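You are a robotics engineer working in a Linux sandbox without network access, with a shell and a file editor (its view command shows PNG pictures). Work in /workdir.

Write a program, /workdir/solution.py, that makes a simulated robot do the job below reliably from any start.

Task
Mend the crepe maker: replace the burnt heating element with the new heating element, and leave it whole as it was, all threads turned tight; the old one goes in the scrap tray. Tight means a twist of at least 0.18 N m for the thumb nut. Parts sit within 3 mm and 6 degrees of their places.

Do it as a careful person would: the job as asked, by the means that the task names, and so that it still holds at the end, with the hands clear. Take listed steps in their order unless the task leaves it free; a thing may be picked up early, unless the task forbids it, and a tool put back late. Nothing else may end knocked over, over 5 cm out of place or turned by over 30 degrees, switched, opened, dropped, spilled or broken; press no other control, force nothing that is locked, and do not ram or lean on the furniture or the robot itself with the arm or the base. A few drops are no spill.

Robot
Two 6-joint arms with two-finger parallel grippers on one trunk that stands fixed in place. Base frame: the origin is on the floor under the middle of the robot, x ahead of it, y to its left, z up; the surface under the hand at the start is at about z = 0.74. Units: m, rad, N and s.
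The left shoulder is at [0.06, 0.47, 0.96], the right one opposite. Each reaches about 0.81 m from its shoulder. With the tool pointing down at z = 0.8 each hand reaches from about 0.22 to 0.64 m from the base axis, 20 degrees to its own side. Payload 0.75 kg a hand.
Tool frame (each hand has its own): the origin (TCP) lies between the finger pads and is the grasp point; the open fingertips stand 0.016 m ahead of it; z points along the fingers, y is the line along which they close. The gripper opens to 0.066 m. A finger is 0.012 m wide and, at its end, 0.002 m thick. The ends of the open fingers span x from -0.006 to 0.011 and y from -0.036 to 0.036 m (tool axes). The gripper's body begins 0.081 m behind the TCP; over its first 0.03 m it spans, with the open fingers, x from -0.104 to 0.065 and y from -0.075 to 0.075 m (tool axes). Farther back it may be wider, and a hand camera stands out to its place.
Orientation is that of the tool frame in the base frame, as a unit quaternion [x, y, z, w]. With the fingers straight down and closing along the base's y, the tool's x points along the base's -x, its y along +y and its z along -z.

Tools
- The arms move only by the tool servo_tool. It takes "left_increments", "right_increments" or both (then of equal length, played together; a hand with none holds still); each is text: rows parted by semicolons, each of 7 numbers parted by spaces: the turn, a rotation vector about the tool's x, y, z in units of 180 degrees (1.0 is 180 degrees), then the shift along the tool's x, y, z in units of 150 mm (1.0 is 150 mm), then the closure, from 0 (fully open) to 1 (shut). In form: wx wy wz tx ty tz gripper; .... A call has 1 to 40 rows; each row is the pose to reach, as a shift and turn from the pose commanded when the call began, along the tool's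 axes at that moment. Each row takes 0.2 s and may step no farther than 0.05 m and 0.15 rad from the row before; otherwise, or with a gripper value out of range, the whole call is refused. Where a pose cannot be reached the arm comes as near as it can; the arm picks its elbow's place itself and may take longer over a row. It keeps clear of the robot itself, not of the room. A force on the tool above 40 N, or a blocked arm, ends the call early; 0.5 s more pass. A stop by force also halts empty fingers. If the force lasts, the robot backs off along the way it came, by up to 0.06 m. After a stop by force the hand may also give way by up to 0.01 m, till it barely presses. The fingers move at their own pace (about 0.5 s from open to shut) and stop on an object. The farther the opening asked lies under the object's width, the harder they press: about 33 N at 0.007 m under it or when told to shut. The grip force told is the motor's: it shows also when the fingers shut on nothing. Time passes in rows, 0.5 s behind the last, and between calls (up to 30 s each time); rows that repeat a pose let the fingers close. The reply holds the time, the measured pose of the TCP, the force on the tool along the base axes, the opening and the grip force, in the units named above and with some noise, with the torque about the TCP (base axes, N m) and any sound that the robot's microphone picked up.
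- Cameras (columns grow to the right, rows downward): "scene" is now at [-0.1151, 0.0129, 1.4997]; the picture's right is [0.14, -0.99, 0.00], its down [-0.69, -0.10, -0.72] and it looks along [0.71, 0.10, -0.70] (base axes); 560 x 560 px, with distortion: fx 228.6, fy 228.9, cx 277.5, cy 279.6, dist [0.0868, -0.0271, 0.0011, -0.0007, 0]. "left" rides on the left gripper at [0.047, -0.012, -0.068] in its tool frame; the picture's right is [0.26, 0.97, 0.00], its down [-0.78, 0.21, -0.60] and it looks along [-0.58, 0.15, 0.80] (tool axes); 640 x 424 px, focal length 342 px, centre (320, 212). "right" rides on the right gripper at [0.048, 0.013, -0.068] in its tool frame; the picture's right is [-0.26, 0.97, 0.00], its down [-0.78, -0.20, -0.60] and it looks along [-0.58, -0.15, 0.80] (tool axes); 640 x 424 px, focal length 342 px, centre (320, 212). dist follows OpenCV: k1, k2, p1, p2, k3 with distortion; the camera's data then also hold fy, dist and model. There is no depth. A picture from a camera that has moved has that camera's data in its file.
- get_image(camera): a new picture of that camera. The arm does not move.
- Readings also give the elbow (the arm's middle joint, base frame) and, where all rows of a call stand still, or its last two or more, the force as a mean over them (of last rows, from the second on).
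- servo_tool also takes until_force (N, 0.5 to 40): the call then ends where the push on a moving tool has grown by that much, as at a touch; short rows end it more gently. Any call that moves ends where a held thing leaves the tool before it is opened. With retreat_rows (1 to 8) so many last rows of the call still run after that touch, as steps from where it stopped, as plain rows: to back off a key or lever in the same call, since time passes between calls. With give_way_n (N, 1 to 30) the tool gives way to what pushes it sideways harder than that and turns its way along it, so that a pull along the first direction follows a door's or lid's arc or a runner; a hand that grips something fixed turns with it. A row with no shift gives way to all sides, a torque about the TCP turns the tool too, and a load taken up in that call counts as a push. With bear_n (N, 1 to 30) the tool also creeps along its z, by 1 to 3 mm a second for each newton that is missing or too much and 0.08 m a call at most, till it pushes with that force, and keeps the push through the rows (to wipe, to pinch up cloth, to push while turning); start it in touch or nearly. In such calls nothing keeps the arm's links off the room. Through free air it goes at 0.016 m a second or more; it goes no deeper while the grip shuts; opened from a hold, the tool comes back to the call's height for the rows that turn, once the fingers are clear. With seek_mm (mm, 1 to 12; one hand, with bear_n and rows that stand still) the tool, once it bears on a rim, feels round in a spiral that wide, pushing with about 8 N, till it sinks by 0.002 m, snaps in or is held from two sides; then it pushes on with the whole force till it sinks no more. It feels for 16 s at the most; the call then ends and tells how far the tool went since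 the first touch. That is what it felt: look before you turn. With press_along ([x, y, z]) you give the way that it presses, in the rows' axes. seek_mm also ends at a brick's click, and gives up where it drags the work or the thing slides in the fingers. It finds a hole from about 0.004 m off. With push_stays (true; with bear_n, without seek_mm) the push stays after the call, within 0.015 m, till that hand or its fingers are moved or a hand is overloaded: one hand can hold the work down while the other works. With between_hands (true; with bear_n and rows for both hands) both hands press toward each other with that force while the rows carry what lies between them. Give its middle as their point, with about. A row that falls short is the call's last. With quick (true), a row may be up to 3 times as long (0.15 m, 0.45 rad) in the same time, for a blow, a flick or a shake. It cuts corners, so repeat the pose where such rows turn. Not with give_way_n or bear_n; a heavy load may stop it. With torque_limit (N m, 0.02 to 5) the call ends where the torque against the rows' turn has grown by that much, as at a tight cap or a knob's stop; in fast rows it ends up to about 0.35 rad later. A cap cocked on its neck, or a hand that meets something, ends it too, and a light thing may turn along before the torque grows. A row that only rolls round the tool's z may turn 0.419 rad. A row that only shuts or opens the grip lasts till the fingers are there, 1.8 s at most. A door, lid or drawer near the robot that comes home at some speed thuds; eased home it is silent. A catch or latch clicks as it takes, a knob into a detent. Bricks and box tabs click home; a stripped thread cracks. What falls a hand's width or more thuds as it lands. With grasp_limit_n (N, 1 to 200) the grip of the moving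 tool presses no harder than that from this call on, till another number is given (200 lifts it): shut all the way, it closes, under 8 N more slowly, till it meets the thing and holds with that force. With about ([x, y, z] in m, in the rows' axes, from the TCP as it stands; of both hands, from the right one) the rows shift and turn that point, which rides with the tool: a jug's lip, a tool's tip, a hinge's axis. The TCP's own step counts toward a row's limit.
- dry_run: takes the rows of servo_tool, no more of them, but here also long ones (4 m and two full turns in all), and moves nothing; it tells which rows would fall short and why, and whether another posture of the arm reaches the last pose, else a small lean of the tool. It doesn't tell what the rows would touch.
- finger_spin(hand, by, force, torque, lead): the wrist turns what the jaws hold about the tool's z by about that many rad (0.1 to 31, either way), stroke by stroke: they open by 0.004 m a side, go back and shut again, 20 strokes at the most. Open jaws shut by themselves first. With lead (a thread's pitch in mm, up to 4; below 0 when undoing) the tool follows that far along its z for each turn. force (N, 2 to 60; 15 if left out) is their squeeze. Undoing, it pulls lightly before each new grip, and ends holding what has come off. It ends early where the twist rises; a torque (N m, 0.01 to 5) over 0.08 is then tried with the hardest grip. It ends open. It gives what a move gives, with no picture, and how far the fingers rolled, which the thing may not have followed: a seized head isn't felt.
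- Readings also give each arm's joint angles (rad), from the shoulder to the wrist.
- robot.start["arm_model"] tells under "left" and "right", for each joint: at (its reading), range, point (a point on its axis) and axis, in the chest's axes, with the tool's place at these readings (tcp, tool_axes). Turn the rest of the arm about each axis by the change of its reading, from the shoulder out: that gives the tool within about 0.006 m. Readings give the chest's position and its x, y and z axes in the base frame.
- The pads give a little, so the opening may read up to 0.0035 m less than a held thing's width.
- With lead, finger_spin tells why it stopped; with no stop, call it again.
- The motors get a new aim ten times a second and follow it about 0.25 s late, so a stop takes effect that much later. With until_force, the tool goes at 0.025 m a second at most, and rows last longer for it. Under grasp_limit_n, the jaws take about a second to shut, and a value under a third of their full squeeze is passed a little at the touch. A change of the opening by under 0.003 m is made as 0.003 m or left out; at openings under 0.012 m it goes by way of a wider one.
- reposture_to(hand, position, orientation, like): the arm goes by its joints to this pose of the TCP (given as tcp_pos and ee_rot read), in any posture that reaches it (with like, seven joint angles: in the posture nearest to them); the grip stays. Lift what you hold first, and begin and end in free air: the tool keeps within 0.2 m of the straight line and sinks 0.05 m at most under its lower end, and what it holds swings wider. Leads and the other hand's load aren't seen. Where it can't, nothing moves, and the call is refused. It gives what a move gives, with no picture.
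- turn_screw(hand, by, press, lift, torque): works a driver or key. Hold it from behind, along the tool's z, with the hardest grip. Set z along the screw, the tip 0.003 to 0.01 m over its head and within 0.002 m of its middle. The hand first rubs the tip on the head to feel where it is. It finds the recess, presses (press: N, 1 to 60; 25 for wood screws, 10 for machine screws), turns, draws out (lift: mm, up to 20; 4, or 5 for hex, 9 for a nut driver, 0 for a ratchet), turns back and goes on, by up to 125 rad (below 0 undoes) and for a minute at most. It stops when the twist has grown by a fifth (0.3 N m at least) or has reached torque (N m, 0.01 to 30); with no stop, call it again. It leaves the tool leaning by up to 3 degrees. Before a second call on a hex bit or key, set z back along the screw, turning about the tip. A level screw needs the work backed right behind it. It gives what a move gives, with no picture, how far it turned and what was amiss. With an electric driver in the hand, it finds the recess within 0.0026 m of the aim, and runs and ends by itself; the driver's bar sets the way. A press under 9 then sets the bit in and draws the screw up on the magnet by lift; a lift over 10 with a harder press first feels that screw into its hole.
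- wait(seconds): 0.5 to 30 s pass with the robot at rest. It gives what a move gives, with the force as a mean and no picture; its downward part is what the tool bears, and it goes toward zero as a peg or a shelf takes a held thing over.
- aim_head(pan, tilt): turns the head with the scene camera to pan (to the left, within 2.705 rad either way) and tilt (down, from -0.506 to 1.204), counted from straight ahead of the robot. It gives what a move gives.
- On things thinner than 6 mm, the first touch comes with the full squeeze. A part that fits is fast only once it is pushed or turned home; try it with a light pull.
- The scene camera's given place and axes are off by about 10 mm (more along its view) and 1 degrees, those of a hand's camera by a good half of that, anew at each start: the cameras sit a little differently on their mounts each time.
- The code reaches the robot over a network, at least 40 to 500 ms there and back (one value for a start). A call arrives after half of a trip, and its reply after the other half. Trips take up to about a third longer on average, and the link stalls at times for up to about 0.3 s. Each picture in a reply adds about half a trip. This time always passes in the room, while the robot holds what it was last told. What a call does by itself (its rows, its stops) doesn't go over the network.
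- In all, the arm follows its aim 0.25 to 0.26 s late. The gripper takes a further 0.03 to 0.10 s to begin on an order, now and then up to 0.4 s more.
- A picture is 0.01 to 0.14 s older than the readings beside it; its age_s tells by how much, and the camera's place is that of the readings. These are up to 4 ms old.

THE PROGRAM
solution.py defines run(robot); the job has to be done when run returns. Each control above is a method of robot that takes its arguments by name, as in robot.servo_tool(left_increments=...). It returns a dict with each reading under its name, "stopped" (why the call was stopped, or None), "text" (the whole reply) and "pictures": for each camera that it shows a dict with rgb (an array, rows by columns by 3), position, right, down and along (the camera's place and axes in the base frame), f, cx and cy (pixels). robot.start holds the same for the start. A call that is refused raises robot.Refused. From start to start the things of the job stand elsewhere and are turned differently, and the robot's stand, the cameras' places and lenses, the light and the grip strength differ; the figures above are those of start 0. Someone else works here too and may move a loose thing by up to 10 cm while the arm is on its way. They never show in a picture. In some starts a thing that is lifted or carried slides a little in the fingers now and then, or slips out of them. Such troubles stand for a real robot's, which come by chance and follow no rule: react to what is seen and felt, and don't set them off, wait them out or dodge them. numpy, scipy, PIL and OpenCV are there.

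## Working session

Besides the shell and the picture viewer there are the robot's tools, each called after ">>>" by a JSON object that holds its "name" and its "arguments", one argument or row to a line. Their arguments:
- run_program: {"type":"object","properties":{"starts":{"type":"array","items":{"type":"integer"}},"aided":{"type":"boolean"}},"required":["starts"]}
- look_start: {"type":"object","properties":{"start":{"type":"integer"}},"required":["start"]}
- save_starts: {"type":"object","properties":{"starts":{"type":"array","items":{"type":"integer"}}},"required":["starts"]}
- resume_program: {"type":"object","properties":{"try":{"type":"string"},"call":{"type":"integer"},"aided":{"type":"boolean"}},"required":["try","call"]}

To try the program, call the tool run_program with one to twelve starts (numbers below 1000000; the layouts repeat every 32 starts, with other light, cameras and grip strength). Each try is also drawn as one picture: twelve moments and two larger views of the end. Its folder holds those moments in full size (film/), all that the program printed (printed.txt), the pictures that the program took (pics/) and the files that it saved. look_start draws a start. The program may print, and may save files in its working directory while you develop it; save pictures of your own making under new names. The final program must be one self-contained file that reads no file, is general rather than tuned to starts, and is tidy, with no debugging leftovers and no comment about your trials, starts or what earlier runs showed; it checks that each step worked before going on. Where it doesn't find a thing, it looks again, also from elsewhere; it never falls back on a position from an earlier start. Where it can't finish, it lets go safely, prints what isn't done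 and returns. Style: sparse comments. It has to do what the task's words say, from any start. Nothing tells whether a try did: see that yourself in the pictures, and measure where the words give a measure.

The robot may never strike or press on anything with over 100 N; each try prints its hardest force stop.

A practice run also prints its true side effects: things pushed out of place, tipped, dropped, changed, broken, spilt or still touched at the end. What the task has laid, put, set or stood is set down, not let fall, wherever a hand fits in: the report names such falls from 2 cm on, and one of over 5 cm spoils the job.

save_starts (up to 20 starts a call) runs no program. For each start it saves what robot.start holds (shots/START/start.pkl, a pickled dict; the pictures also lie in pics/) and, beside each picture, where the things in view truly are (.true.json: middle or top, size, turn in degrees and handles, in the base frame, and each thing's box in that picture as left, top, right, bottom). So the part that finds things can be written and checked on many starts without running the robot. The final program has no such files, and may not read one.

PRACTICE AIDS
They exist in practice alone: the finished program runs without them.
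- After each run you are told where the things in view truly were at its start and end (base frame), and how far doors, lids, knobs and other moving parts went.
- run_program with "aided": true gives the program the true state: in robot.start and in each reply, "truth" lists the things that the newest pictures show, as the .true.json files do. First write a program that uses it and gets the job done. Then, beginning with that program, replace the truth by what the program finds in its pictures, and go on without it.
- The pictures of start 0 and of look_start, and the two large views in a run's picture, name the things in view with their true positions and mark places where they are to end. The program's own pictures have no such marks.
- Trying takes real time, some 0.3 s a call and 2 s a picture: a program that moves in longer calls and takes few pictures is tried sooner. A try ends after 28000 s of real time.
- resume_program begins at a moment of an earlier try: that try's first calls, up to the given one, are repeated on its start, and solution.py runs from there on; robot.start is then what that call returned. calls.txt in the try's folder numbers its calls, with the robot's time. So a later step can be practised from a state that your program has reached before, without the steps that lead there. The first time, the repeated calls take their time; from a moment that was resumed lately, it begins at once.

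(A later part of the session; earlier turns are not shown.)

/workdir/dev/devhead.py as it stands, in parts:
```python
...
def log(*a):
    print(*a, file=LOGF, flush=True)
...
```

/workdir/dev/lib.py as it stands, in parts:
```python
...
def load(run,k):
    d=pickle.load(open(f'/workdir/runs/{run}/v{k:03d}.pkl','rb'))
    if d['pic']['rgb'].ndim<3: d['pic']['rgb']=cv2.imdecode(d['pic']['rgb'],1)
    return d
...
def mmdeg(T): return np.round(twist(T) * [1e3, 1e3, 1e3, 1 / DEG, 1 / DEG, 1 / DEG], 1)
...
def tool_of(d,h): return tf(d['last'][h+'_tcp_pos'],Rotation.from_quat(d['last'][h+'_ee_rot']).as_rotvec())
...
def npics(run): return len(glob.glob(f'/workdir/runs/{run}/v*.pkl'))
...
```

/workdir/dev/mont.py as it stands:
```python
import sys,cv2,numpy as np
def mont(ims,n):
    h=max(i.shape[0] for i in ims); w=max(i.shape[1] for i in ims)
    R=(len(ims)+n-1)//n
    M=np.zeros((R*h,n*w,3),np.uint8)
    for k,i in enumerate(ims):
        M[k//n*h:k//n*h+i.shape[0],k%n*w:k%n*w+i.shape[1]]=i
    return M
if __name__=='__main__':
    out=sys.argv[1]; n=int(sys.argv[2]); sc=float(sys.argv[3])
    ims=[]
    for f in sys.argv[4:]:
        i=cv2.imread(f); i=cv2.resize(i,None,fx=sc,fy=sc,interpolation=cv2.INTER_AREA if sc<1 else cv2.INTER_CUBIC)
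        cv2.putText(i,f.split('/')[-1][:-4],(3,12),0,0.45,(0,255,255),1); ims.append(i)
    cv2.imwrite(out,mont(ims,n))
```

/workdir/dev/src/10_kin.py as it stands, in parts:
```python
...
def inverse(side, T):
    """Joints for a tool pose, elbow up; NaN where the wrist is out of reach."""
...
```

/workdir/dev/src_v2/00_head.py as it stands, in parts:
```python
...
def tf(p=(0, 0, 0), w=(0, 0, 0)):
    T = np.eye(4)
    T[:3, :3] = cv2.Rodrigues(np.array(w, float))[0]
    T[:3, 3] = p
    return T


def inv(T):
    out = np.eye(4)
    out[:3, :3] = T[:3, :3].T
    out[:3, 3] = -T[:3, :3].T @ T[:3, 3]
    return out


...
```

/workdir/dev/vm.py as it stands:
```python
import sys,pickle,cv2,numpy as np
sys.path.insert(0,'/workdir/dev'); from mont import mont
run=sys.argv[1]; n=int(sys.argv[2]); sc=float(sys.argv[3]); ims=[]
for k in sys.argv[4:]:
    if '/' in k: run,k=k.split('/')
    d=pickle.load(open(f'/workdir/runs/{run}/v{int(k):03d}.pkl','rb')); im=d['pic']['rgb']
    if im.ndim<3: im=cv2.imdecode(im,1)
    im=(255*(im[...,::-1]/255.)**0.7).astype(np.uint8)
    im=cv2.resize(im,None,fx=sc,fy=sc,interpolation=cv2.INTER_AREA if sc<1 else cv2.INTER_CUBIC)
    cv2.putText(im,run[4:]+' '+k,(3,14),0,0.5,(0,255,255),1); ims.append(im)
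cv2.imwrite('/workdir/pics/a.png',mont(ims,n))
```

```bash
cd /workdir/runs; cat > ../dev/lg.sh <<'EOF'
#!/bin/bash
# lg.sh RUN FROM TO : log between call numbers
awk -v a=$2 -v b=$3 '/^#[0-9]/{n=substr($1,2)+0} n>=a && n<=b' /workdir/runs/$1/log.txt | sed 's/servo_ //; s/  */ /g; s/ rt[0-9]*$//; s/\[ /[/g; s/ \]/]/g; s/\. / /g; s/\.\]/]/g' | cut -c1-${4:-190}
EOF
chmod +x ../dev/lg.sh; ../dev/lg.sh 015_start32 0 61
```

```text
#1 4.0 left=17 right=17 L[360 418.8 969.5] F[4.3, -2.0, 0.8] T[-0.03, 0.07, 0.11] op 66.0/0 R[357.8 -419.6 967.8] F[5.7, 1.0, 0.2] T[-0.08, 0.04, -0.06] op 66.0/0
#2 4.8 left=1 L[359.9 418.8 969.5] F[6.1, -1.4, 1.1] T[-0.03, 0.08, 0.1] op 66.0/0
['stopped', 'text', 'taken', 'truth', 'pictures']
#3 pic 1 left
mount 1.00 [1.1 6.4 3.7 0.2 -0.1 -0]
#4 6.3 left=1 L[359.2 418.7 969.6] F[3.7, -1.8, -1.0] T[0.05, -0.09, 0.04] op 35.9/0
#5 pic 2 left
mount 1.00 [1.1 6.4 3.6 0.2 -0.1 -0]
#6 7.4 left=1 L[359.9 418.9 969.1] F[6.0, -1.4, 1.9] T[-0.01, 0.12, 0.06] op 66.0/0
#7 8.2 right=1 R[357.3 -419.6 967.5] F[6.1, 2.4, 0.6] T[-0.06, 0.05, -0.07] op 66.0/0
#8 pic 3 right
mount 0.72 [6.1 4.2 -7.3 -0.2 -0.2 0.7]
#9 9.4 right=1 R[357.1 -419.7 967.5] F[5.4, 1.9, -0.6] T[-0.05, 0.09, -0.05] op 66.0/0
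#10 11.6 right=8 R[300.6 -301.3 970.1] F[4.7, 3.0, 0.7] T[0.08, -0.04, 0.05] op 66.0/0
#11 12.4 right=1 R[300.5 -301.4 970.1] F[5.0, 2.4, -0.1] T[0.08, -0.04, 0.05] op 66.0/0
#12 pic 4 right
mount 0.99 [8 2.6 -13 -0.5 -0.1 -0.1]
#13 13.8 right=1 R[300.4 -301.5 970] F[4.2, 3.2, 0.0] T[-0.02, -0.09, 0.13] op 35.9/0
#14 pic 5 right
mount 0.98 [8 2.6 -13 -0.4 -0.2 -0.1]
#15 14.9 right=1 R[300.2 -301.6 969.9] F[4.7, 2.6, 0.4] T[0.04, -0.07, 0.03] op 66.0/0
#16 19.5 left=20 right=20 L[198.7 694.6 985.8] F[2.5, 2.7, -0.2] T[0.03, -0.08, -0.07] op 66.0/0 R[199.4 -695 983.6] F[3.5, -4.7, 0.2] T[-0.03, 0.0, -0.08] op 66.0/0
#17 pic 6 scene
scene maker 0.94 235 [460.2 185.8 723.2 -0.1 0 -79.8]
table: maker 0.94 236 [0.5 0.8 -17.7 -0 -0.3 -0.3]
#18 26.5 left=23 L[425.2 198.9 1072.2] F[-8.3, 6.6, -3.7] T[-0.02, 0.08, -0.1] op 66.0/0
#19 pic 7 left
maker 1.00 403 84 [-16.9 0.9 0 -0 0 4.5] [-0 -0 0 -0 0 0]
#20 30.1 left=7 L[455.4 206.7 1010.8] F[8.6, -7.5, 1.5] T[0.03, 0.09, 0.04] op 66.0/0
#21 pic 8 left
maker 0.98 393 84 [0.5 1.7 -0 0 0 -3] [0.1 -0 -0.1 0 -0 0.1]
#22 34.7 left=13 L[430.8 294.6 957] F[7.9, -3.7, 0.9] T[0.06, 0.06, -0.1] op 66.0/0
#23 pic 9 left
maker 0.98 435 12 [0.1 0.5 -0 -0 -0 -0.9] [-0.5 0.5 -1.2 0.2 0.1 -0.1]
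table: maker 0.93 230 [16 7.9 -12.2 0.3 -0.2 -0.8]
table [0.265 -0.515] [1.095 0.845] [array([380., -80., 740., 0., 0., -5]), array([610., -160., 740., 0., 0., 0])]
STATE 1 call 23 rt 107
slide [460.3 202.6 740 -0 -0 -79.2] [400 235 740 -0 -0 -97]
#24 39.4 left=16 L[484.1 73.7 897] F[0.7, -1.6, 2.9] T[0.03, 0.09, 0.07] op 55.9/0
#25 pic 10 left
maker 0.97 503 12 [-1.2 1.9 -0 -0 -0 0.2] [0.2 0 -0.2 0 -0.1 0]
#26 41.2 left=3 L[486.2 74.1 858.9] F[0.4, -0.5, 2.6] T[0.08, 0.0, 0.01] op 55.9/0
#27 42.6 left=1 L[486.8 74.8 856.2] F[4.4, -2.6, 5.0] T[0.25, -0.31, 0.13] op 35.9/33
#28 45.0 left=9 L[393.7 107.2 857.5] F[16.8, -13.1, -11.4] T[0.08, 0.02, -0.37] op 36.4/33
#29 46.2 left=3 L[387.7 108.1 857.7] F[19.8, -13.9, -9.4] T[0.09, 0.27, -0.9] op 36.4/33
** tow 1 6 [-4 -3 6] [19.8, -13.9, -9.4]
#30 47.4 left=2 L[387.7 107.8 857.7] F[-1.9, 1.2, -1.6] T[-0.19, 0.41, -0.29] op 36.4/33
#31 48.4 left=1 L[387.9 109.2 857.4] F[-3.1, 3.0, -0.3] T[-0.09, -0.02, -0.07] op 56.4/0
#32 49.7 left=3 L[386.7 109.3 896.5] F[0.3, -1.2, -2.4] T[-0.03, -0.1, 0.01] op 56.4/0
#33 pic 11 left
maker 0.97 529 84 [2.4 9.6 -0.2 0 -0 -4.2] [0.1 0.1 -0.3 0.1 -0 0]
slide [410.8 236.2 739.8 0 -0 -100] [400 235 740 -0 -0 -97]
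#34 58.4 left=30 L[201.9 698.3 982.8] F[3.4, 5.1, 0.0] T[0.05, -0.1, -0.05] op 56.4/0
#35 pic 12 scene
table: maker 0.95 235 [16.9 4.8 -18.1 -0.1 -0.9 -1]
table [0.265 -0.515] [1.095 0.845] []
parks {'plate': [370.0, -200.0, -90.0], 'new element': [445.0, 490.0, 90.0], 'burnt element': [565.0, 610.0, -90.0], 'clamp bar': [310.0, 505.0, -90.0], 'left thumb nut': [430.0, 505.0, -90.
#36 67.0 right=36 R[296.9 12.6 996.5] F[-3.1, -10.3, -2.0] T[0.0, -0.04, 0.1] op 66.0/0
#37 pic 13 right
maker 0.84 588 84 [8.8 -4.3 0 0 0 -1.1] [-0.1 -0 0 0 0.1 0]
#38 70.5 right=6 R[378.2 43.4 944.1] F[-8.6, -10.6, -1.7] T[0.0, -0.05, -0.07] op 66.0/0
#39 pic 14 right
maker 0.88 775 84 [1 -0.6 -0 -0 0 -0] [-0.2 0 -0.1 0 0.1 0]
STATE 2 call 39 rt 261
#40 75.0 right=9 R[345.8 -90.7 948.2] F[6.7, 8.9, 0.2] T[0.11, -0.05, 0.09] op 66.0/0
#41 pic 15 right
maker 0.83 319 12 [0.1 -0.1 -0 -0 0 0] [-0.4 -0.1 0.4 -0.1 0.2 0]
spot new element 0.74 253 [1.4 -2.4 -4.5 -0.5 0.4 -0.4]
#42 80.4 right=17 R[291.2 -120.9 801.4] F[0.2, -0.7, 2.4] T[-0.05, 0.06, 0.03] op 43.9/0
#43 pic 16 right
maker 0.77 206 12 [0.1 -0.1 0 -0 -0 -0.1] [6.3 1.9 0.6 0.1 0.1 -0.4]
spot new element 0.70 149 [5.4 -2.3 3.9 -0.1 0.6 1.7]
#44 82.6 right=4 R[292.6 -129 766.4] F[0.9, 0.7, 2.9] T[-0.01, 0.08, -0.01] op 43.9/0
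#45 83.4 right=1 R[290.2 -131.1 765.2] F[-2.1, -0.9, 1.4] T[0.03, -0.11, -0.04] op 43.9/0
#46 84.2 right=1 R[292.4 -128.5 766.1] F[0.4, -0.3, 2.3] T[-0.04, 0.12, 0.03] op 43.9/0
#47 85.2 right=1 R[293.6 -128.4 766.3] F[0.2, 1.0, 3.0] T[0.02, 0.09, 0.02] op 0.0/23
** !! lay the new element ready: the fingers missed the new element (call 47)
#48 86.1 left=2 right=2 L[206.4 693.8 982.5] F[1.6, 1.0, 0.9] T[-0.04, 0.08, -0.01] op 56.4/0 R[293.4 -128.8 766.3] F[-2.1, -0.6, 0.2] T[0.06, 0.0, 0.05] op 0.0/24
#49 87.1 right=1 R[293.3 -128.4 766.6] F[-3.4, -1.8, 1.6] T[-0.09, -0.09, -0.06] op 47.6/0
#50 89.5 right=9 R[292.5 -130.7 928.3] F[0.3, -0.4, -4.6] T[0.07, -0.07, -0.04] op 47.6/0
#51 92.7 right=13 R[324.5 -112.1 949.2] F[-4.7, -8.0, -1.3] T[0.1, 0.03, 0.07] op 47.6/0
#52 pic 17 right
maker 0.80 157 12 [0.1 -0 -0 0 0 0] [-0.6 0.1 -0.2 0 0.1 0]
spot new element 0.95 417 [-0.4 1.4 -0.5 -0.5 0.7 -0.9]
#53 97.9 right=16 R[353 -169.5 802.6] F[0.2, 0.3, 2.6] T[-0.11, 0.07, -0.02] op 43.7/0
#54 pic 18 right
maker 0.00 0 12 [0 0 0 0 0 0] [0 -0 0 0 0 0]
spot new element 0.96 208 [1.1 -0.6 -0.3 0 -0.4 -1.2]
#55 100.2 right=4 R[352.1 -169 764.6] F[0.3, 1.2, 1.6] T[-0.11, 0.03, 0.01] op 43.7/0
#56 101.1 right=1 R[350.6 -170.8 764.1] F[-0.3, 0.6, 1.0] T[0.15, -0.1, -0.01] op 43.7/0
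#57 101.9 right=1 R[350.3 -171.4 764.4] F[-1.0, 0.6, -2.5] T[0.09, 0.02, 0.0] op 43.7/0
#58 102.9 right=1 R[350.6 -171.6 764.4] F[-1.0, -1.0, -0.6] T[0.1, 0.02, 0.05] op 25.7/32
#59 104.1 right=3 R[349.4 -172.9 787.7] F[6.4, 4.2, -5.5] T[0.1, -0.11, -0.04] op 25.7/33
#60 pic 19 right
load 0.88 114 18 [0.4 -1.9 -0.1 -0.3 0.1 0.2] tilt 1.1
maker 0.00 0 12 [0 0 0 0 0 0] [0 -0 0 0 0 0]
#61 106.5 right=30 R[349 -174.5 915.2] F[-1.8, -1.1, 0.8] T[0.08, 0.01, 0.05] op 0.0/25 stopped in row 5 (right hand): the held thing left the tool; the commanded pose is now the measured on
** !! lay the new element ready: the new element has slipped out of the fingers (call 61)
```

```bash
cd /workdir/runs; grep -n "left the tool" -h 015*/log.txt | cut -c1-400 | head -3; for s in 32 34 35 39 41 44 45 48 50 53 58 62; do echo "== $s"; grep "stopped\|!!" 015_start$s/log.txt | grep -v "torque_limit\|^\['" | sed 's/servo_ //; s/  */ /g; s/; the commanded.*//' | cut -c1-230; done
```

```text
97:#61 106.5 servo_ right=30 R[ 349.  -174.5  915.2] F[-1.8, -1.1, 0.8] T[0.08, 0.01, 0.05] op 0.0/25 stopped in row 5 (right hand): the held thing left the tool; the commanded pose is now the measured one stopped in row 5 (right hand): the held thing left the tool; the commanded pose is now the measured one rt365
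537:#300 598.1 servo_ left=19 L[581.2 484.4 799.9] F[0.8, 0.9, -0.6] T[0.06, 0.08, 0.03] op 0.0/23 stopped in row 1 (left hand): the held thing left the tool; the commanded pose is now the measured one stopped in row 1 (left hand): the held thing left the tool; the commanded pose is now the measured one rt2514
1003:#553 1100.2 servo_ left=38 L[293.9 -63.1 781. ] F[-0.9, 0.1, 1.8] T[0.01, -0.03, -0.02] op 0.0/26 stopped in row 38 (left hand): the held thing left the tool; the commanded pose is now the measured one stopped in row 38 (left hand): the held thing left the tool; the commanded pose is now the measured one rt4884
== 32
** !! lay the new element ready: the fingers missed the new element (call 47)
#61 106.5 right=30 R[ 349. -174.5 915.2] F[-1.8, -1.1, 0.8] T[0.08, 0.01, 0.05] op 0.0/25 stopped in row 5 (right hand): the held thing left the tool
** !! lay the new element ready: the new element has slipped out of the fingers (call 61)
== 34
#300 598.1 left=19 L[581.2 484.4 799.9] F[0.8, 0.9, -0.6] T[0.06, 0.08, 0.03] op 0.0/23 stopped in row 1 (left hand): the held thing left the tool
** !! screw the inner thumb nut tight: the inner thumb nut has slipped out of the fingers (call 300)
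** !! screw the inner thumb nut tight: the inner thumb nut cannot be found (call 327)
== 35
** !! screw the inner thumb nut tight: the inner thumb nut is not where it lay (call 321)
#553 1100.2 left=38 L[293.9 -63.1 781. ] F[-0.9, 0.1, 1.8] T[0.01, -0.03, -0.02] op 0.0/26 stopped in row 38 (left hand): the held thing left the tool
** !! lay the burnt element in the scrap tray: the burnt element has slipped out of the fingers (call 553)
** !! slide the maker back: the maker is not where it was expected (call 587)
** !! slide the maker back: the maker is not where it was expected (call 591)
== 39
** !! lay the new element ready: the new element is not where it lay (call 102)
#127 233.6 left=40 L[547.7 249. 929.4] F[5.1, -1.7, 1.3] T[-0.01, 0.11, -0.04] op 0.0/25 stopped in row 24 (left hand): the held thing left the tool
** !! lay the new element ready: the new element has slipped out of the fingers (call 127)
== 41
#24 45.6 left=16 L[438.3 283.2 867. ] F[-3.7, 3.9, -2.8] T[-1.35, 0.01, -0.52] op 9.4/33 stopped in row 13 (left hand): the held thing left the tool
#572 1174.8 left=3 L[495.9 -29.4 850.8] F[0.5, -0.1, 0.5] T[0.07, -0.42, 0.21] op 35.9/33 stopped in row 3 (left hand): the force on the tool passed its limit at 40 N (the readings are from after the stop)
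** !! slide the maker back: the maker is not where it was expected (call 576)
** !! slide the maker back: the maker is not where it was expected (call 580)
== 44
** !! lay the new element ready: the new element is not where it lay (call 53)
#80 168.5 left=38 L[ 319.7 -122.7 914.4] F[1.7, -3.7, 0.1] T[0.08, 0.08, -0.05] op 0.0/26 stopped in row 5 (left hand): the held thing left the tool
** !! lay the new element ready: the new element has slipped out of the fingers (call 80)
== 45
#71 136.2 left=1 L[295.7 -28.9 784.7] F[-1.0, -0.4, 0.6] T[0.05, -0.01, 0.0] op 18.0/0 stopped in row 1 (left hand): the force on the tool passed its limit at 42 N (the readings are from after the stop)
** !! lay the new element ready: the fingers missed the new element (call 71)
** !! lay the new element ready: the new element is not where it lay (call 80)
== 48
#278 556.4 left=22 L[579.3 516.5 930.5] F[-0.8, 0.0, -0.8] T[0.04, -0.06, 0.0] op 0.0/24 stopped in row 5 (left hand): the held thing left the tool
** !! put the clamp bar back: the clamp bar has slipped out of the fingers (call 278)
** !! put the clamp bar back: the clamp bar cannot be brought to its place (call 292)
== 50
** !! draw the maker within reach: there is no room to lay the parts aside (call 33)
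** !! draw the maker within reach: there is no room to lay the parts aside (call 35)
== 53
#101 210.0 left=3 L[451.2 358.1 912.2] F[-0.8, 0.5, -1.2] T[-0.01, -0.13, 0.02] op 0.0/22 stopped in row 3 (left hand): the held thing left the tool
** !! take the left thumb nut off: the left thumb nut has slipped out of the fingers (call 101)
** !! take the left thumb nut off: the left thumb nut cannot be found (call 124)
== 58
** !! put the plate back: the plate is not where it was expected (call 386)
** !! put the plate back: the maker is not where it was expected (call 424)
== 62
** !! lay the new element ready: the new element is not where it lay (call 30)
```

```bash
cd /workdir/dev; python3 - <<'EOF'
from lib import *
out=[]
for run in ('015_start62','015_start35'):
  st=pickle.load(open('/workdir/shots/0/start.pkl','rb')); M={}
  for k in range(1,npics(run)+1):
    d=load(run,k)
    if d['cam']=='scene': continue
    p=d['pic']; C=tf(p['position'],Rotation.from_matrix(np.c_[p['right'],p['down'],p['along']]).as_rotvec())
    M.setdefault(d['cam'],[]).append((k,inv(tool_of(d,d['cam']))@C,p.get('age_s')))
  for h,L in M.items():
    ref=L[0][1]; e=np.array([mmdeg(T@inv(ref)) for k,T,a in L]); e-=np.median(e,0)
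    print(run,h,len(L),e.std(0),np.abs(e).max(0),np.percentile(np.abs(e),90,axis=0),L[0][2],L[1][2])
EOF
```

```text
015_start62 left 151 [0.7205 0.6355 0.2811 0.089  0.0812 0.1575] [1.5 1.6 1.1 0.3 0.3 0.5] [1.2 1.  0.4 0.2 0.2 0.3] 0.028 0.028
015_start62 right 29 [0.4406 0.2888 0.3723 0.0867 0.0944 0.0593] [1.1 1.2 1.2 0.2 0.2 0.1] [0.66 0.42 0.56 0.1  0.2  0.1 ] 0.023 0.022
015_start35 left 163 [0.8273 1.035  0.3815 0.0693 0.0714 0.1929] [1.8 2.  1.4 0.3 0.2 0.7] [1.3 1.5 0.6 0.1 0.1 0.4] 0.038 0.039
015_start35 right 35 [0.4111 0.2572 0.415  0.0676 0.0894 0.0708] [1.3 0.6 1.2 0.2 0.2 0.1] [0.7  0.4  0.76 0.1  0.1  0.1 ] 0.046 0.034
```

```bash
cd /workdir/dev; grep -n "told" src_v2/*.py | cut -c1-220; grep -A0 "^spot left thumb\|^risen" ../runs/015_start62/log.txt | head -24; python3 - <<'EOF'
from lib import *
run='015_start62'; L=[]
for k in range(1,npics(run)+1):
    d=load(run,k)
    if d['cam']!='left': continue
    p=d['pic']; C=tf(p['position'],Rotation.from_matrix(np.c_[p['right'],p['down'],p['along']]).as_rotvec())
    L.append((k,d['call'],inv(tool_of(d,'left'))@C,inverse(1,tool_of(d,'left'))))
print(p['position'],p['right'],d['last']['left_tcp_pos'],d['last']['left_ee_rot'])
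ref=L[0][2]
for k,c,T,q in L[:40]: print(k,c,mmdeg(T@inv(ref)),q.round(2))
EOF
```

```text
src_v2/20_vision.py:105:        self.told = np.eye(4)
src_v2/20_vision.py:106:        self.told[:3, :3] = Rotation.from_matrix(np.c_[raw['right'], raw['down'], raw['along']]).as_matrix()
src_v2/20_vision.py:107:        self.told[:3, 3] = raw['position']
src_v2/20_vision.py:108:        self.pose = self.told
src_v2/40_arm.py:239:        pic.q = self.joints_of(pic.told @ inv(MOUNT[self.name]))
spot left thumb nut 0.93 141 [-0.2 -0.3 -0.6 -0.   0.2 -0. ]
--
spot left thumb nut 0.82 131 [ 0.5  0.5  0.9  0.3 -0.2  0. ]
risen 0.3
--
spot left thumb nut 0.90 146 [-0.5  0.3  0.2  0.5  0.   0. ]
--
risen 1.3
--
spot left thumb nut 0.88 143 [ 0.1 -0.1 -0.4  0.4 -0.1 -0. ]
--
risen 1.7
--
spot left thumb nut 0.86 138 [ 0.1  0.5  0.5  0.5 -0.2  0. ]
risen 2.9
--
spot left thumb nut 0.91 146 [ 0.2 -0.4 -0.7  0.3 -0.1 -0. ]
--
risen 3.1
--
spot left thumb nut 0.94 152 [-0.2  0.4  0.4  0.3 -0.  -0. ]
risen 4.3
--
spot left thumb nut 0.89 144 [ 0.1  0.1 -0.2  0.3 -0.   0. ]
[0.3016 0.0025 0.8504] [ 0.9488  0.3126 -0.0455] [0.1927, 0.7017, 0.9773] [-0.28, 0.96, -0.019, -0.016]
1 3 [0. 0. 0. 0. 0. 0.] [ 0.17 -0.13  2.03  0.    1.25  0.17]
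2 5 [-0.1 -0.3 -0.1  0.1  0.1 -0. ] [ 0.16 -0.13  2.03  0.    1.25  0.16]
6 15 [ 0.5 -0.2 -0.1 -0.   0.1 -0.1] [ 0.61  0.32  1.07 -0.01  1.92  0.06]
7 17 [-0.1 -0.8  0.3 -0.1  0.1 -0.1] [ 0.67  0.32  1.27 -0.15  1.67 -0.86]
8 19 [-0.2  0.5  0.1  0.1  0.1 -0.2] [0.34 0.39 1.36 0.1  1.48 1.01]
12 30 [ 0.1 -1.   0.3 -0.1  0.1 -0.1] [ 1.15  0.98  1.01  0.17  0.73 -0.36]
14 40 [-0.2 -1.1  0.1 -0.1  0.1 -0.1] [ 1.22  0.9   1.05  0.01  1.04 -0.18]
15 46 [-0.1 -1.  -0.2 -0.1  0.1 -0.1] [ 1.22  0.91  1.06  0.03  1.01 -0.18]
16 48 [-1.8 -0.  -0.   0.   0.2 -0.1] [ 0.    0.85  1.24 -0.13  1.21  2.48]
17 52 [-1.7 -0.2  0.  -0.1  0.2 -0.2] [ 0.    0.8   1.22 -0.17  1.27  2.47]
18 54 [-1.6 -0.5  0.3 -0.1  0.3 -0.1] [ 0.3   0.36  1.59 -0.04  1.18 -2.84]
19 56 [-1.1 -0.9  0.4 -0.1  0.3 -0.2] [ 0.3   0.41  1.64 -0.03  1.1  -2.85]
20 58 [-1.6 -0.7  0.3  0.   0.1  0.2] [ 0.3   0.43  1.61 -0.04  1.11 -2.83]
21 62 [-1.6 -0.6 -0.1 -0.2  0.2  0.2] [ 0.3   0.42  1.61 -0.04  1.12 -2.84]
22 65 [-1.6 -0.6  0.2 -0.   0.2  0.2] [ 0.3   0.42  1.61 -0.03  1.13 -2.84]
23 67 [-1.4 -0.9 -0.1 -0.1  0.3  0.3] [ 0.3   0.42  1.61 -0.04  1.13 -2.83]
24 70 [-1.9 -0.6 -0.2 -0.   0.3  0. ] [ 0.3   0.41  1.62 -0.04  1.12 -2.84]
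25 72 [-1.8 -0.8 -0.1 -0.   0.2  0.2] [ 0.3   0.41  1.61 -0.04  1.13 -2.83]
26 76 [-1.9 -0.2  0.1  0.1  0.3 -0. ] [ 0.3   0.37  1.56 -0.03  1.24  2.85]
27 78 [ 0.1  0.2  0.8 -0.   0.  -0.1] [-0.15  0.32  2.19 -0.02  0.62 -0.22]
28 82 [ 0.5 -0.  -0.4 -0.   0.  -0.1] [-0.15  0.28  2.19 -0.02  0.67 -0.24]
29 84 [-1.7  0.1  0.3 -0.1  0.3 -0.1] [ 0.87  0.54  1.34 -0.06  1.28 -2.83]
30 86 [-1.6 -0.2 -0.  -0.   0.3 -0.1] [ 0.85  0.58  1.36 -0.02  1.22 -2.85]
31 88 [-1.5 -0.4 -0.3  0.1  0.3  0.1] [ 0.85  0.59  1.34 -0.02  1.23 -2.84]
32 93 [-1.8 -0.5  0.2  0.1  0.2  0. ] [ 0.85  0.59  1.34 -0.03  1.24 -2.83]
33 97 [-1.6 -0.1 -0.2 -0.   0.2  0.4] [ 0.85  0.57  1.35 -0.03  1.23 -2.83]
34 100 [-1.8 -0.5  0.1 -0.1  0.3  0. ] [ 0.85  0.57  1.35 -0.04  1.22 -2.83]
35 103 [-1.6 -0.  -0.2 -0.1  0.2  0.2] [ 0.85  0.57  1.34 -0.03  1.23 -2.83]
36 106 [-2.  -0.1  0.2 -0.1  0.2  0. ] [ 0.85  0.56  1.36 -0.03  1.23 -2.84]
37 111 [-1.5  0.3 -0.5 -0.1  0.2 -0.1] [ 0.85  0.53  1.31 -0.03  1.34  2.86]
38 113 [-0.9 -1.1  0.2 -0.1  0.2 -0.1] [ 0.22  0.18  2.48  0.06  0.46 -2.05]
39 117 [-1.  -1.2  0.1 -0.1  0.1 -0.1] [ 0.22  0.11  2.46 -0.    0.56 -2.  ]
42 125 [-0.4 -1.  -0.1 -0.1  0.2 -0.1] [ 0.11  0.42  1.47  0.18  1.34 -1.86]
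43 127 [-0.7 -1.3 -0.1 -0.1  0.1 -0.2] [ 0.12  0.47  1.52  0.17  1.23 -1.86]
44 132 [-0.6 -1.5 -0.1  0.   0.1 -0.2] [ 0.13  0.41  1.46  0.17  1.35 -1.84]
46 135 [-0.5 -1.  -0.4 -0.1  0.1 -0. ] [ 1.02  0.84  0.72  0.06  1.43 -0.5 ]
48 138 [-0.1 -1.2  0.1 -0.2  0.1 -0.2] [ 1.02  0.97  0.89  0.06  1.15 -0.54]
50 144 [-0.1 -1.  -0.5 -0.2  0.2 -0. ] [ 1.02  0.91  0.98  0.07  1.13 -0.53]
51 147 [-1.6 -0.6  0.5 -0.1  0.3 -0.2] [ 0.59  0.41  1.61 -0.01  1.12 -2.85]
52 149 [-1.9 -0.6  0.3  0.   0.2 -0. ] [ 0.6   0.47  1.64 -0.03  1.04 -2.84]
```

```bash
cd /workdir/runs; ../dev/lg.sh 015_start45 44 80 170 | grep -v "^maker"; ../dev/lg.sh 015_start62 22 37 170 | grep -v "^maker"
```

```text
#44 78.4 right=5 R[367.9 35.7 943.2] F[-8.2, -11.9, -1.7] T[-0.03, -0.05, -0.11] op 66.0/0
#45 pic 15 right
STATE 2 call 45 rt 326
#46 84.6 right=17 R[335.3 -430.1 927] F[5.8, 1.2, -0.1] T[0.08, 0.09, 0.06] op 66.0/0
#47 pic 16 right
spot new element 0.67 298 [4.9 1.3 -1.2 -0.2 0.6 -6.7]
spot new element 0.68 300 [4.7 1.8 -1.3 0.2 0.8 1.2]
spot new element 0.59 252 [-0.5 1.2 -5.1 -0.6 -0.2 2]
spot new element 0.56 250 [5.1 1.1 -1.6 0.1 0.8 -2.8]
spot new element 0.52 229 [0.1 4.7 -1.9 0.2 -0.3 1]
#48 89.3 right=14 R[198.2 -696.2 985.7] F[-0.1, 0.6, -3.7] T[-0.03, -0.1, -0.1] op 66.0/0
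#49 pic 17 scene
table: maker 0.95 279 [-5.1 -24 -5.4 -0.1 0.2 -0.4]
table [0.25 -0.73] [1.095 0.655] []
#50 93.0 right=13 R[334.5 -437.2 928.9] F[0.5, 0.0, 3.2] T[0.03, 0.04, 0.04] op 66.0/0
#51 pic 18 right
spot new element 0.93 402 [1.6 2.1 -1.6 0 0.5 -4.8]
#52 98.5 right=14 R[441 -421.9 800.5] F[0.6, 0.0, 2.2] T[0.0, 0.11, -0.05] op 44.0/0
#53 pic 19 right
spot new element 0.83 176 [2.9 0.3 0.6 0.6 -0.6 -0.9]
#54 100.2 right=3 R[441.2 -422.4 765.5] F[1.0, 1.0, 3.0] T[-0.03, 0.07, 0.0] op 44.0/0
#55 101.2 right=1 R[441 -422.5 765.1] F[1.6, 0.4, 4.1] T[0.09, 0.21, 0.0] op 25.7/34
#56 102.4 right=3 R[438.5 -423.4 790.8] F[-0.7, -0.6, -6.4] T[0.04, -0.15, 0.01] op 25.7/33
#57 pic 20 right
load 0.94 154 18 [0.8 -0 1.6 1 -0.6 0.1] tilt 2.1
#58 108.7 right=26 R[288.1 -20.6 775.7] F[0.4, 1.3, 0.8] T[-0.02, 0.09, -0.02] op 25.7/33
#59 pic 21 right
load 0.87 144 18 [0.8 0 1.1 0.4 -0.4 -0.1] tilt 1.6
#60 110.1 right=2 R[289 -16.6 767.8] F[0.9, 1.0, 2.6] T[-0.6, -0.11, -0.05] op 26.0/33
#61 111.9 right=1 R[289.4 -16.6 767.7] F[0.7, 2.9, -1.0] T[-0.11, 0.0, -0.06] op 43.7/0
#62 112.9 right=2 R[290 -16.9 799.1] F[-0.4, -0.7, -4.3] T[0.07, -0.05, -0.02] op 43.7/0
#63 pic 22 right
spot new element 0.85 184 [-2.9 2.4 0.9 0.2 0.4 -0.7]
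#64 122.0 right=40 R[194.9 -696.9 976.5] F[3.2, -4.2, 0.1] T[-0.11, 0.03, -0.05] op 43.7/0
#65 130.6 left=40 L[287.8 -12.4 885.8] F[0.2, -0.7, 2.6] T[0.08, 0.1, -0.01] op 44.0/0
#66 132.0 left=4 L[287.2 -9 786.1] F[-1.1, -0.3, 5.7] T[-0.02, 0.07, -0.02] op 43.7/0
#67 pic 23 left
spot new element 0.97 111 [1.1 3.6 0.7 -0.1 -0.2 0.2]
#68 133.8 left=2 L[294.6 -25.1 783.7] F[-4.4, 11.0, 16.6] T[-0.25, -0.03, -0.04] op 43.2/0
#69 134.6 left=1 L[294.9 -26.2 783.6] F[-1.0, -1.0, 28.5] T[-0.36, -0.2, 0.19] op 43.0/0
#70 135.3 left=1 L[295.1 -26.3 783.4] F[-2.6, 2.5, 37.2] T[-0.73, -0.27, 0.15] op 42.5/0
#71 136.2 left=1 L[295.7 -28.9 784.7] F[-1.0, -0.4, 0.6] T[0.05, -0.01, 0.0] op 18.0/0 stopped in row 1 (left hand): the force on the tool passed its limit at 42 N (the r
** !! lay the new element ready: the fingers missed the new element (call 71)
#72 137.2 left=2 right=2 L[295.1 -29 784.6] F[-0.3, 2.2, 0.3] T[-0.14, 0.05, -0.02] op 0.0/25 R[194.1 -696.3 976.4] F[-1.6, 2.1, 0.0] T[-0.01, 0.03, 0.0] op 43.7/0 stops 
#73 138.4 left=1 L[295.5 -28.9 785.5] F[-1.0, 4.6, 1.2] T[-0.13, -0.08, 0.01] op 48.0/0 stops so far: 1, the hardest at 42 N
#74 140.5 left=8 L[296.4 -27.2 923.8] F[-0.2, -0.8, -3.4] T[-0.07, -0.06, 0.07] op 48.0/0 stops so far: 1, the hardest at 42 N
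#75 149.2 left=40 L[214.7 697.2 982.4] F[4.2, 3.9, 1.2] T[-0.01, 0.09, 0.08] op 48.0/0 stops so far: 1, the hardest at 42 N
#76 149.9 left=1 L[197.8 698.3 980.1] F[2.6, 4.1, 1.6] T[-0.06, 0.11, 0.06] op 48.0/0 stops so far: 1, the hardest at 42 N
#77 156.2 right=28 R[300.7 -106.6 917.9] F[-4.3, -6.4, -0.1] T[0.06, -0.11, 0.08] op 43.7/0 stops so far: 1, the hardest at 42 N
#78 pic 24 right
spot new element 0.57 177 [4.6 -2.7 1.7 -0.1 -0.5 -0]
spot new element 0.54 182 [-0.7 -0.1 -0.6 0.4 0.3 1.5]
spot new element 0.71 254 [2.6 1.7 -2.2 1.5 0.7 -1.2]
#79 162.5 right=15 R[394 -50.9 801.4] F[0.6, 0.6, 2.4] T[-0.14, 0.01, 0.03] op 43.7/0 stops so far: 1, the hardest at 42 N
#80 pic 25 right
spot new element 0.26 57 [-0.1 -8.7 -1.4 0.2 0.1 0.4]
** !! lay the new element ready: the new element is not where it lay (call 80)
#22 pic 9 right
#23 47.3 right=7 R[399.5 67.2 928.8] F[-9.8, -12.8, -2.2] T[0.01, -0.06, -0.1] op 66.0/0
#24 pic 10 right
STATE 2 call 24 rt 145
#25 52.1 right=10 R[358.7 -132.9 928.4] F[6.3, 7.1, -0.6] T[0.07, -0.05, 0.03] op 66.0/0
#26 pic 11 right
spot new element 0.81 323 [2.9 -3 -2.4 -0.5 1.3 -3]
#27 59.9 right=28 R[198.5 -697.1 980.2] F[3.4, -4.9, 0.4] T[0.1, -0.02, -0.11] op 66.0/0
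#28 68.6 left=40 L[418.3 -29.1 926.6] F[-7.9, 9.8, -0.7] T[0.08, 0.01, -0.11] op 43.9/0
#29 71.1 left=10 L[295.5 -125.1 776.2] F[0.3, -1.2, 2.5] T[0.12, 0.01, 0.03] op 43.9/0
#30 pic 12 left
spot new element 0.13 34 [0.1 -1.2 0.7 -0.2 -0 -0.9]
** !! lay the new element ready: the new element is not where it lay (call 30)
#31 72.7 left=2 right=2 L[298.1 -123.9 775.1] F[0.0, -2.0, -0.4] T[0.1, 0.05, 0.03] op 43.9/0 R[197.2 -695.5 979.7] F[0.6, 0.2, -0.4] T[-0.1, 0.05, 0.11] op 66.0/0
#32 74.8 left=8 L[298.6 -123.4 920.5] F[0.1, -0.4, -4.1] T[-0.07, -0.02, -0.04] op 43.9/0
#33 83.7 left=40 L[284.9 690.3 982.8] F[4.0, 3.0, 0.7] T[0.09, -0.01, 0.08] op 43.9/0
#34 85.3 left=5 L[196.9 698.8 975.7] F[3.3, 5.2, 0.7] T[0.07, -0.04, 0.02] op 43.9/0
#35 91.1 right=26 R[356.2 -144.8 920.5] F[-5.6, -6.2, -0.6] T[0.04, -0.08, 0.09] op 66.0/0
#36 pic 13 right
spot new element 0.75 233 [0.1 -0.3 5.6 0.7 -1 4.9]
#37 98.6 right=27 R[200.1 -697.4 981.3] F[3.5, -4.6, 0.2] T[-0.02, 0.0, -0.05] op 66.0/0
```

```bash
cd /workdir/dev; python3 vm.py 015_start45 3 0.8 16 18 19 21 22 23 24 25 015_start62/11 12 13 14
```

```text
(no output)
```

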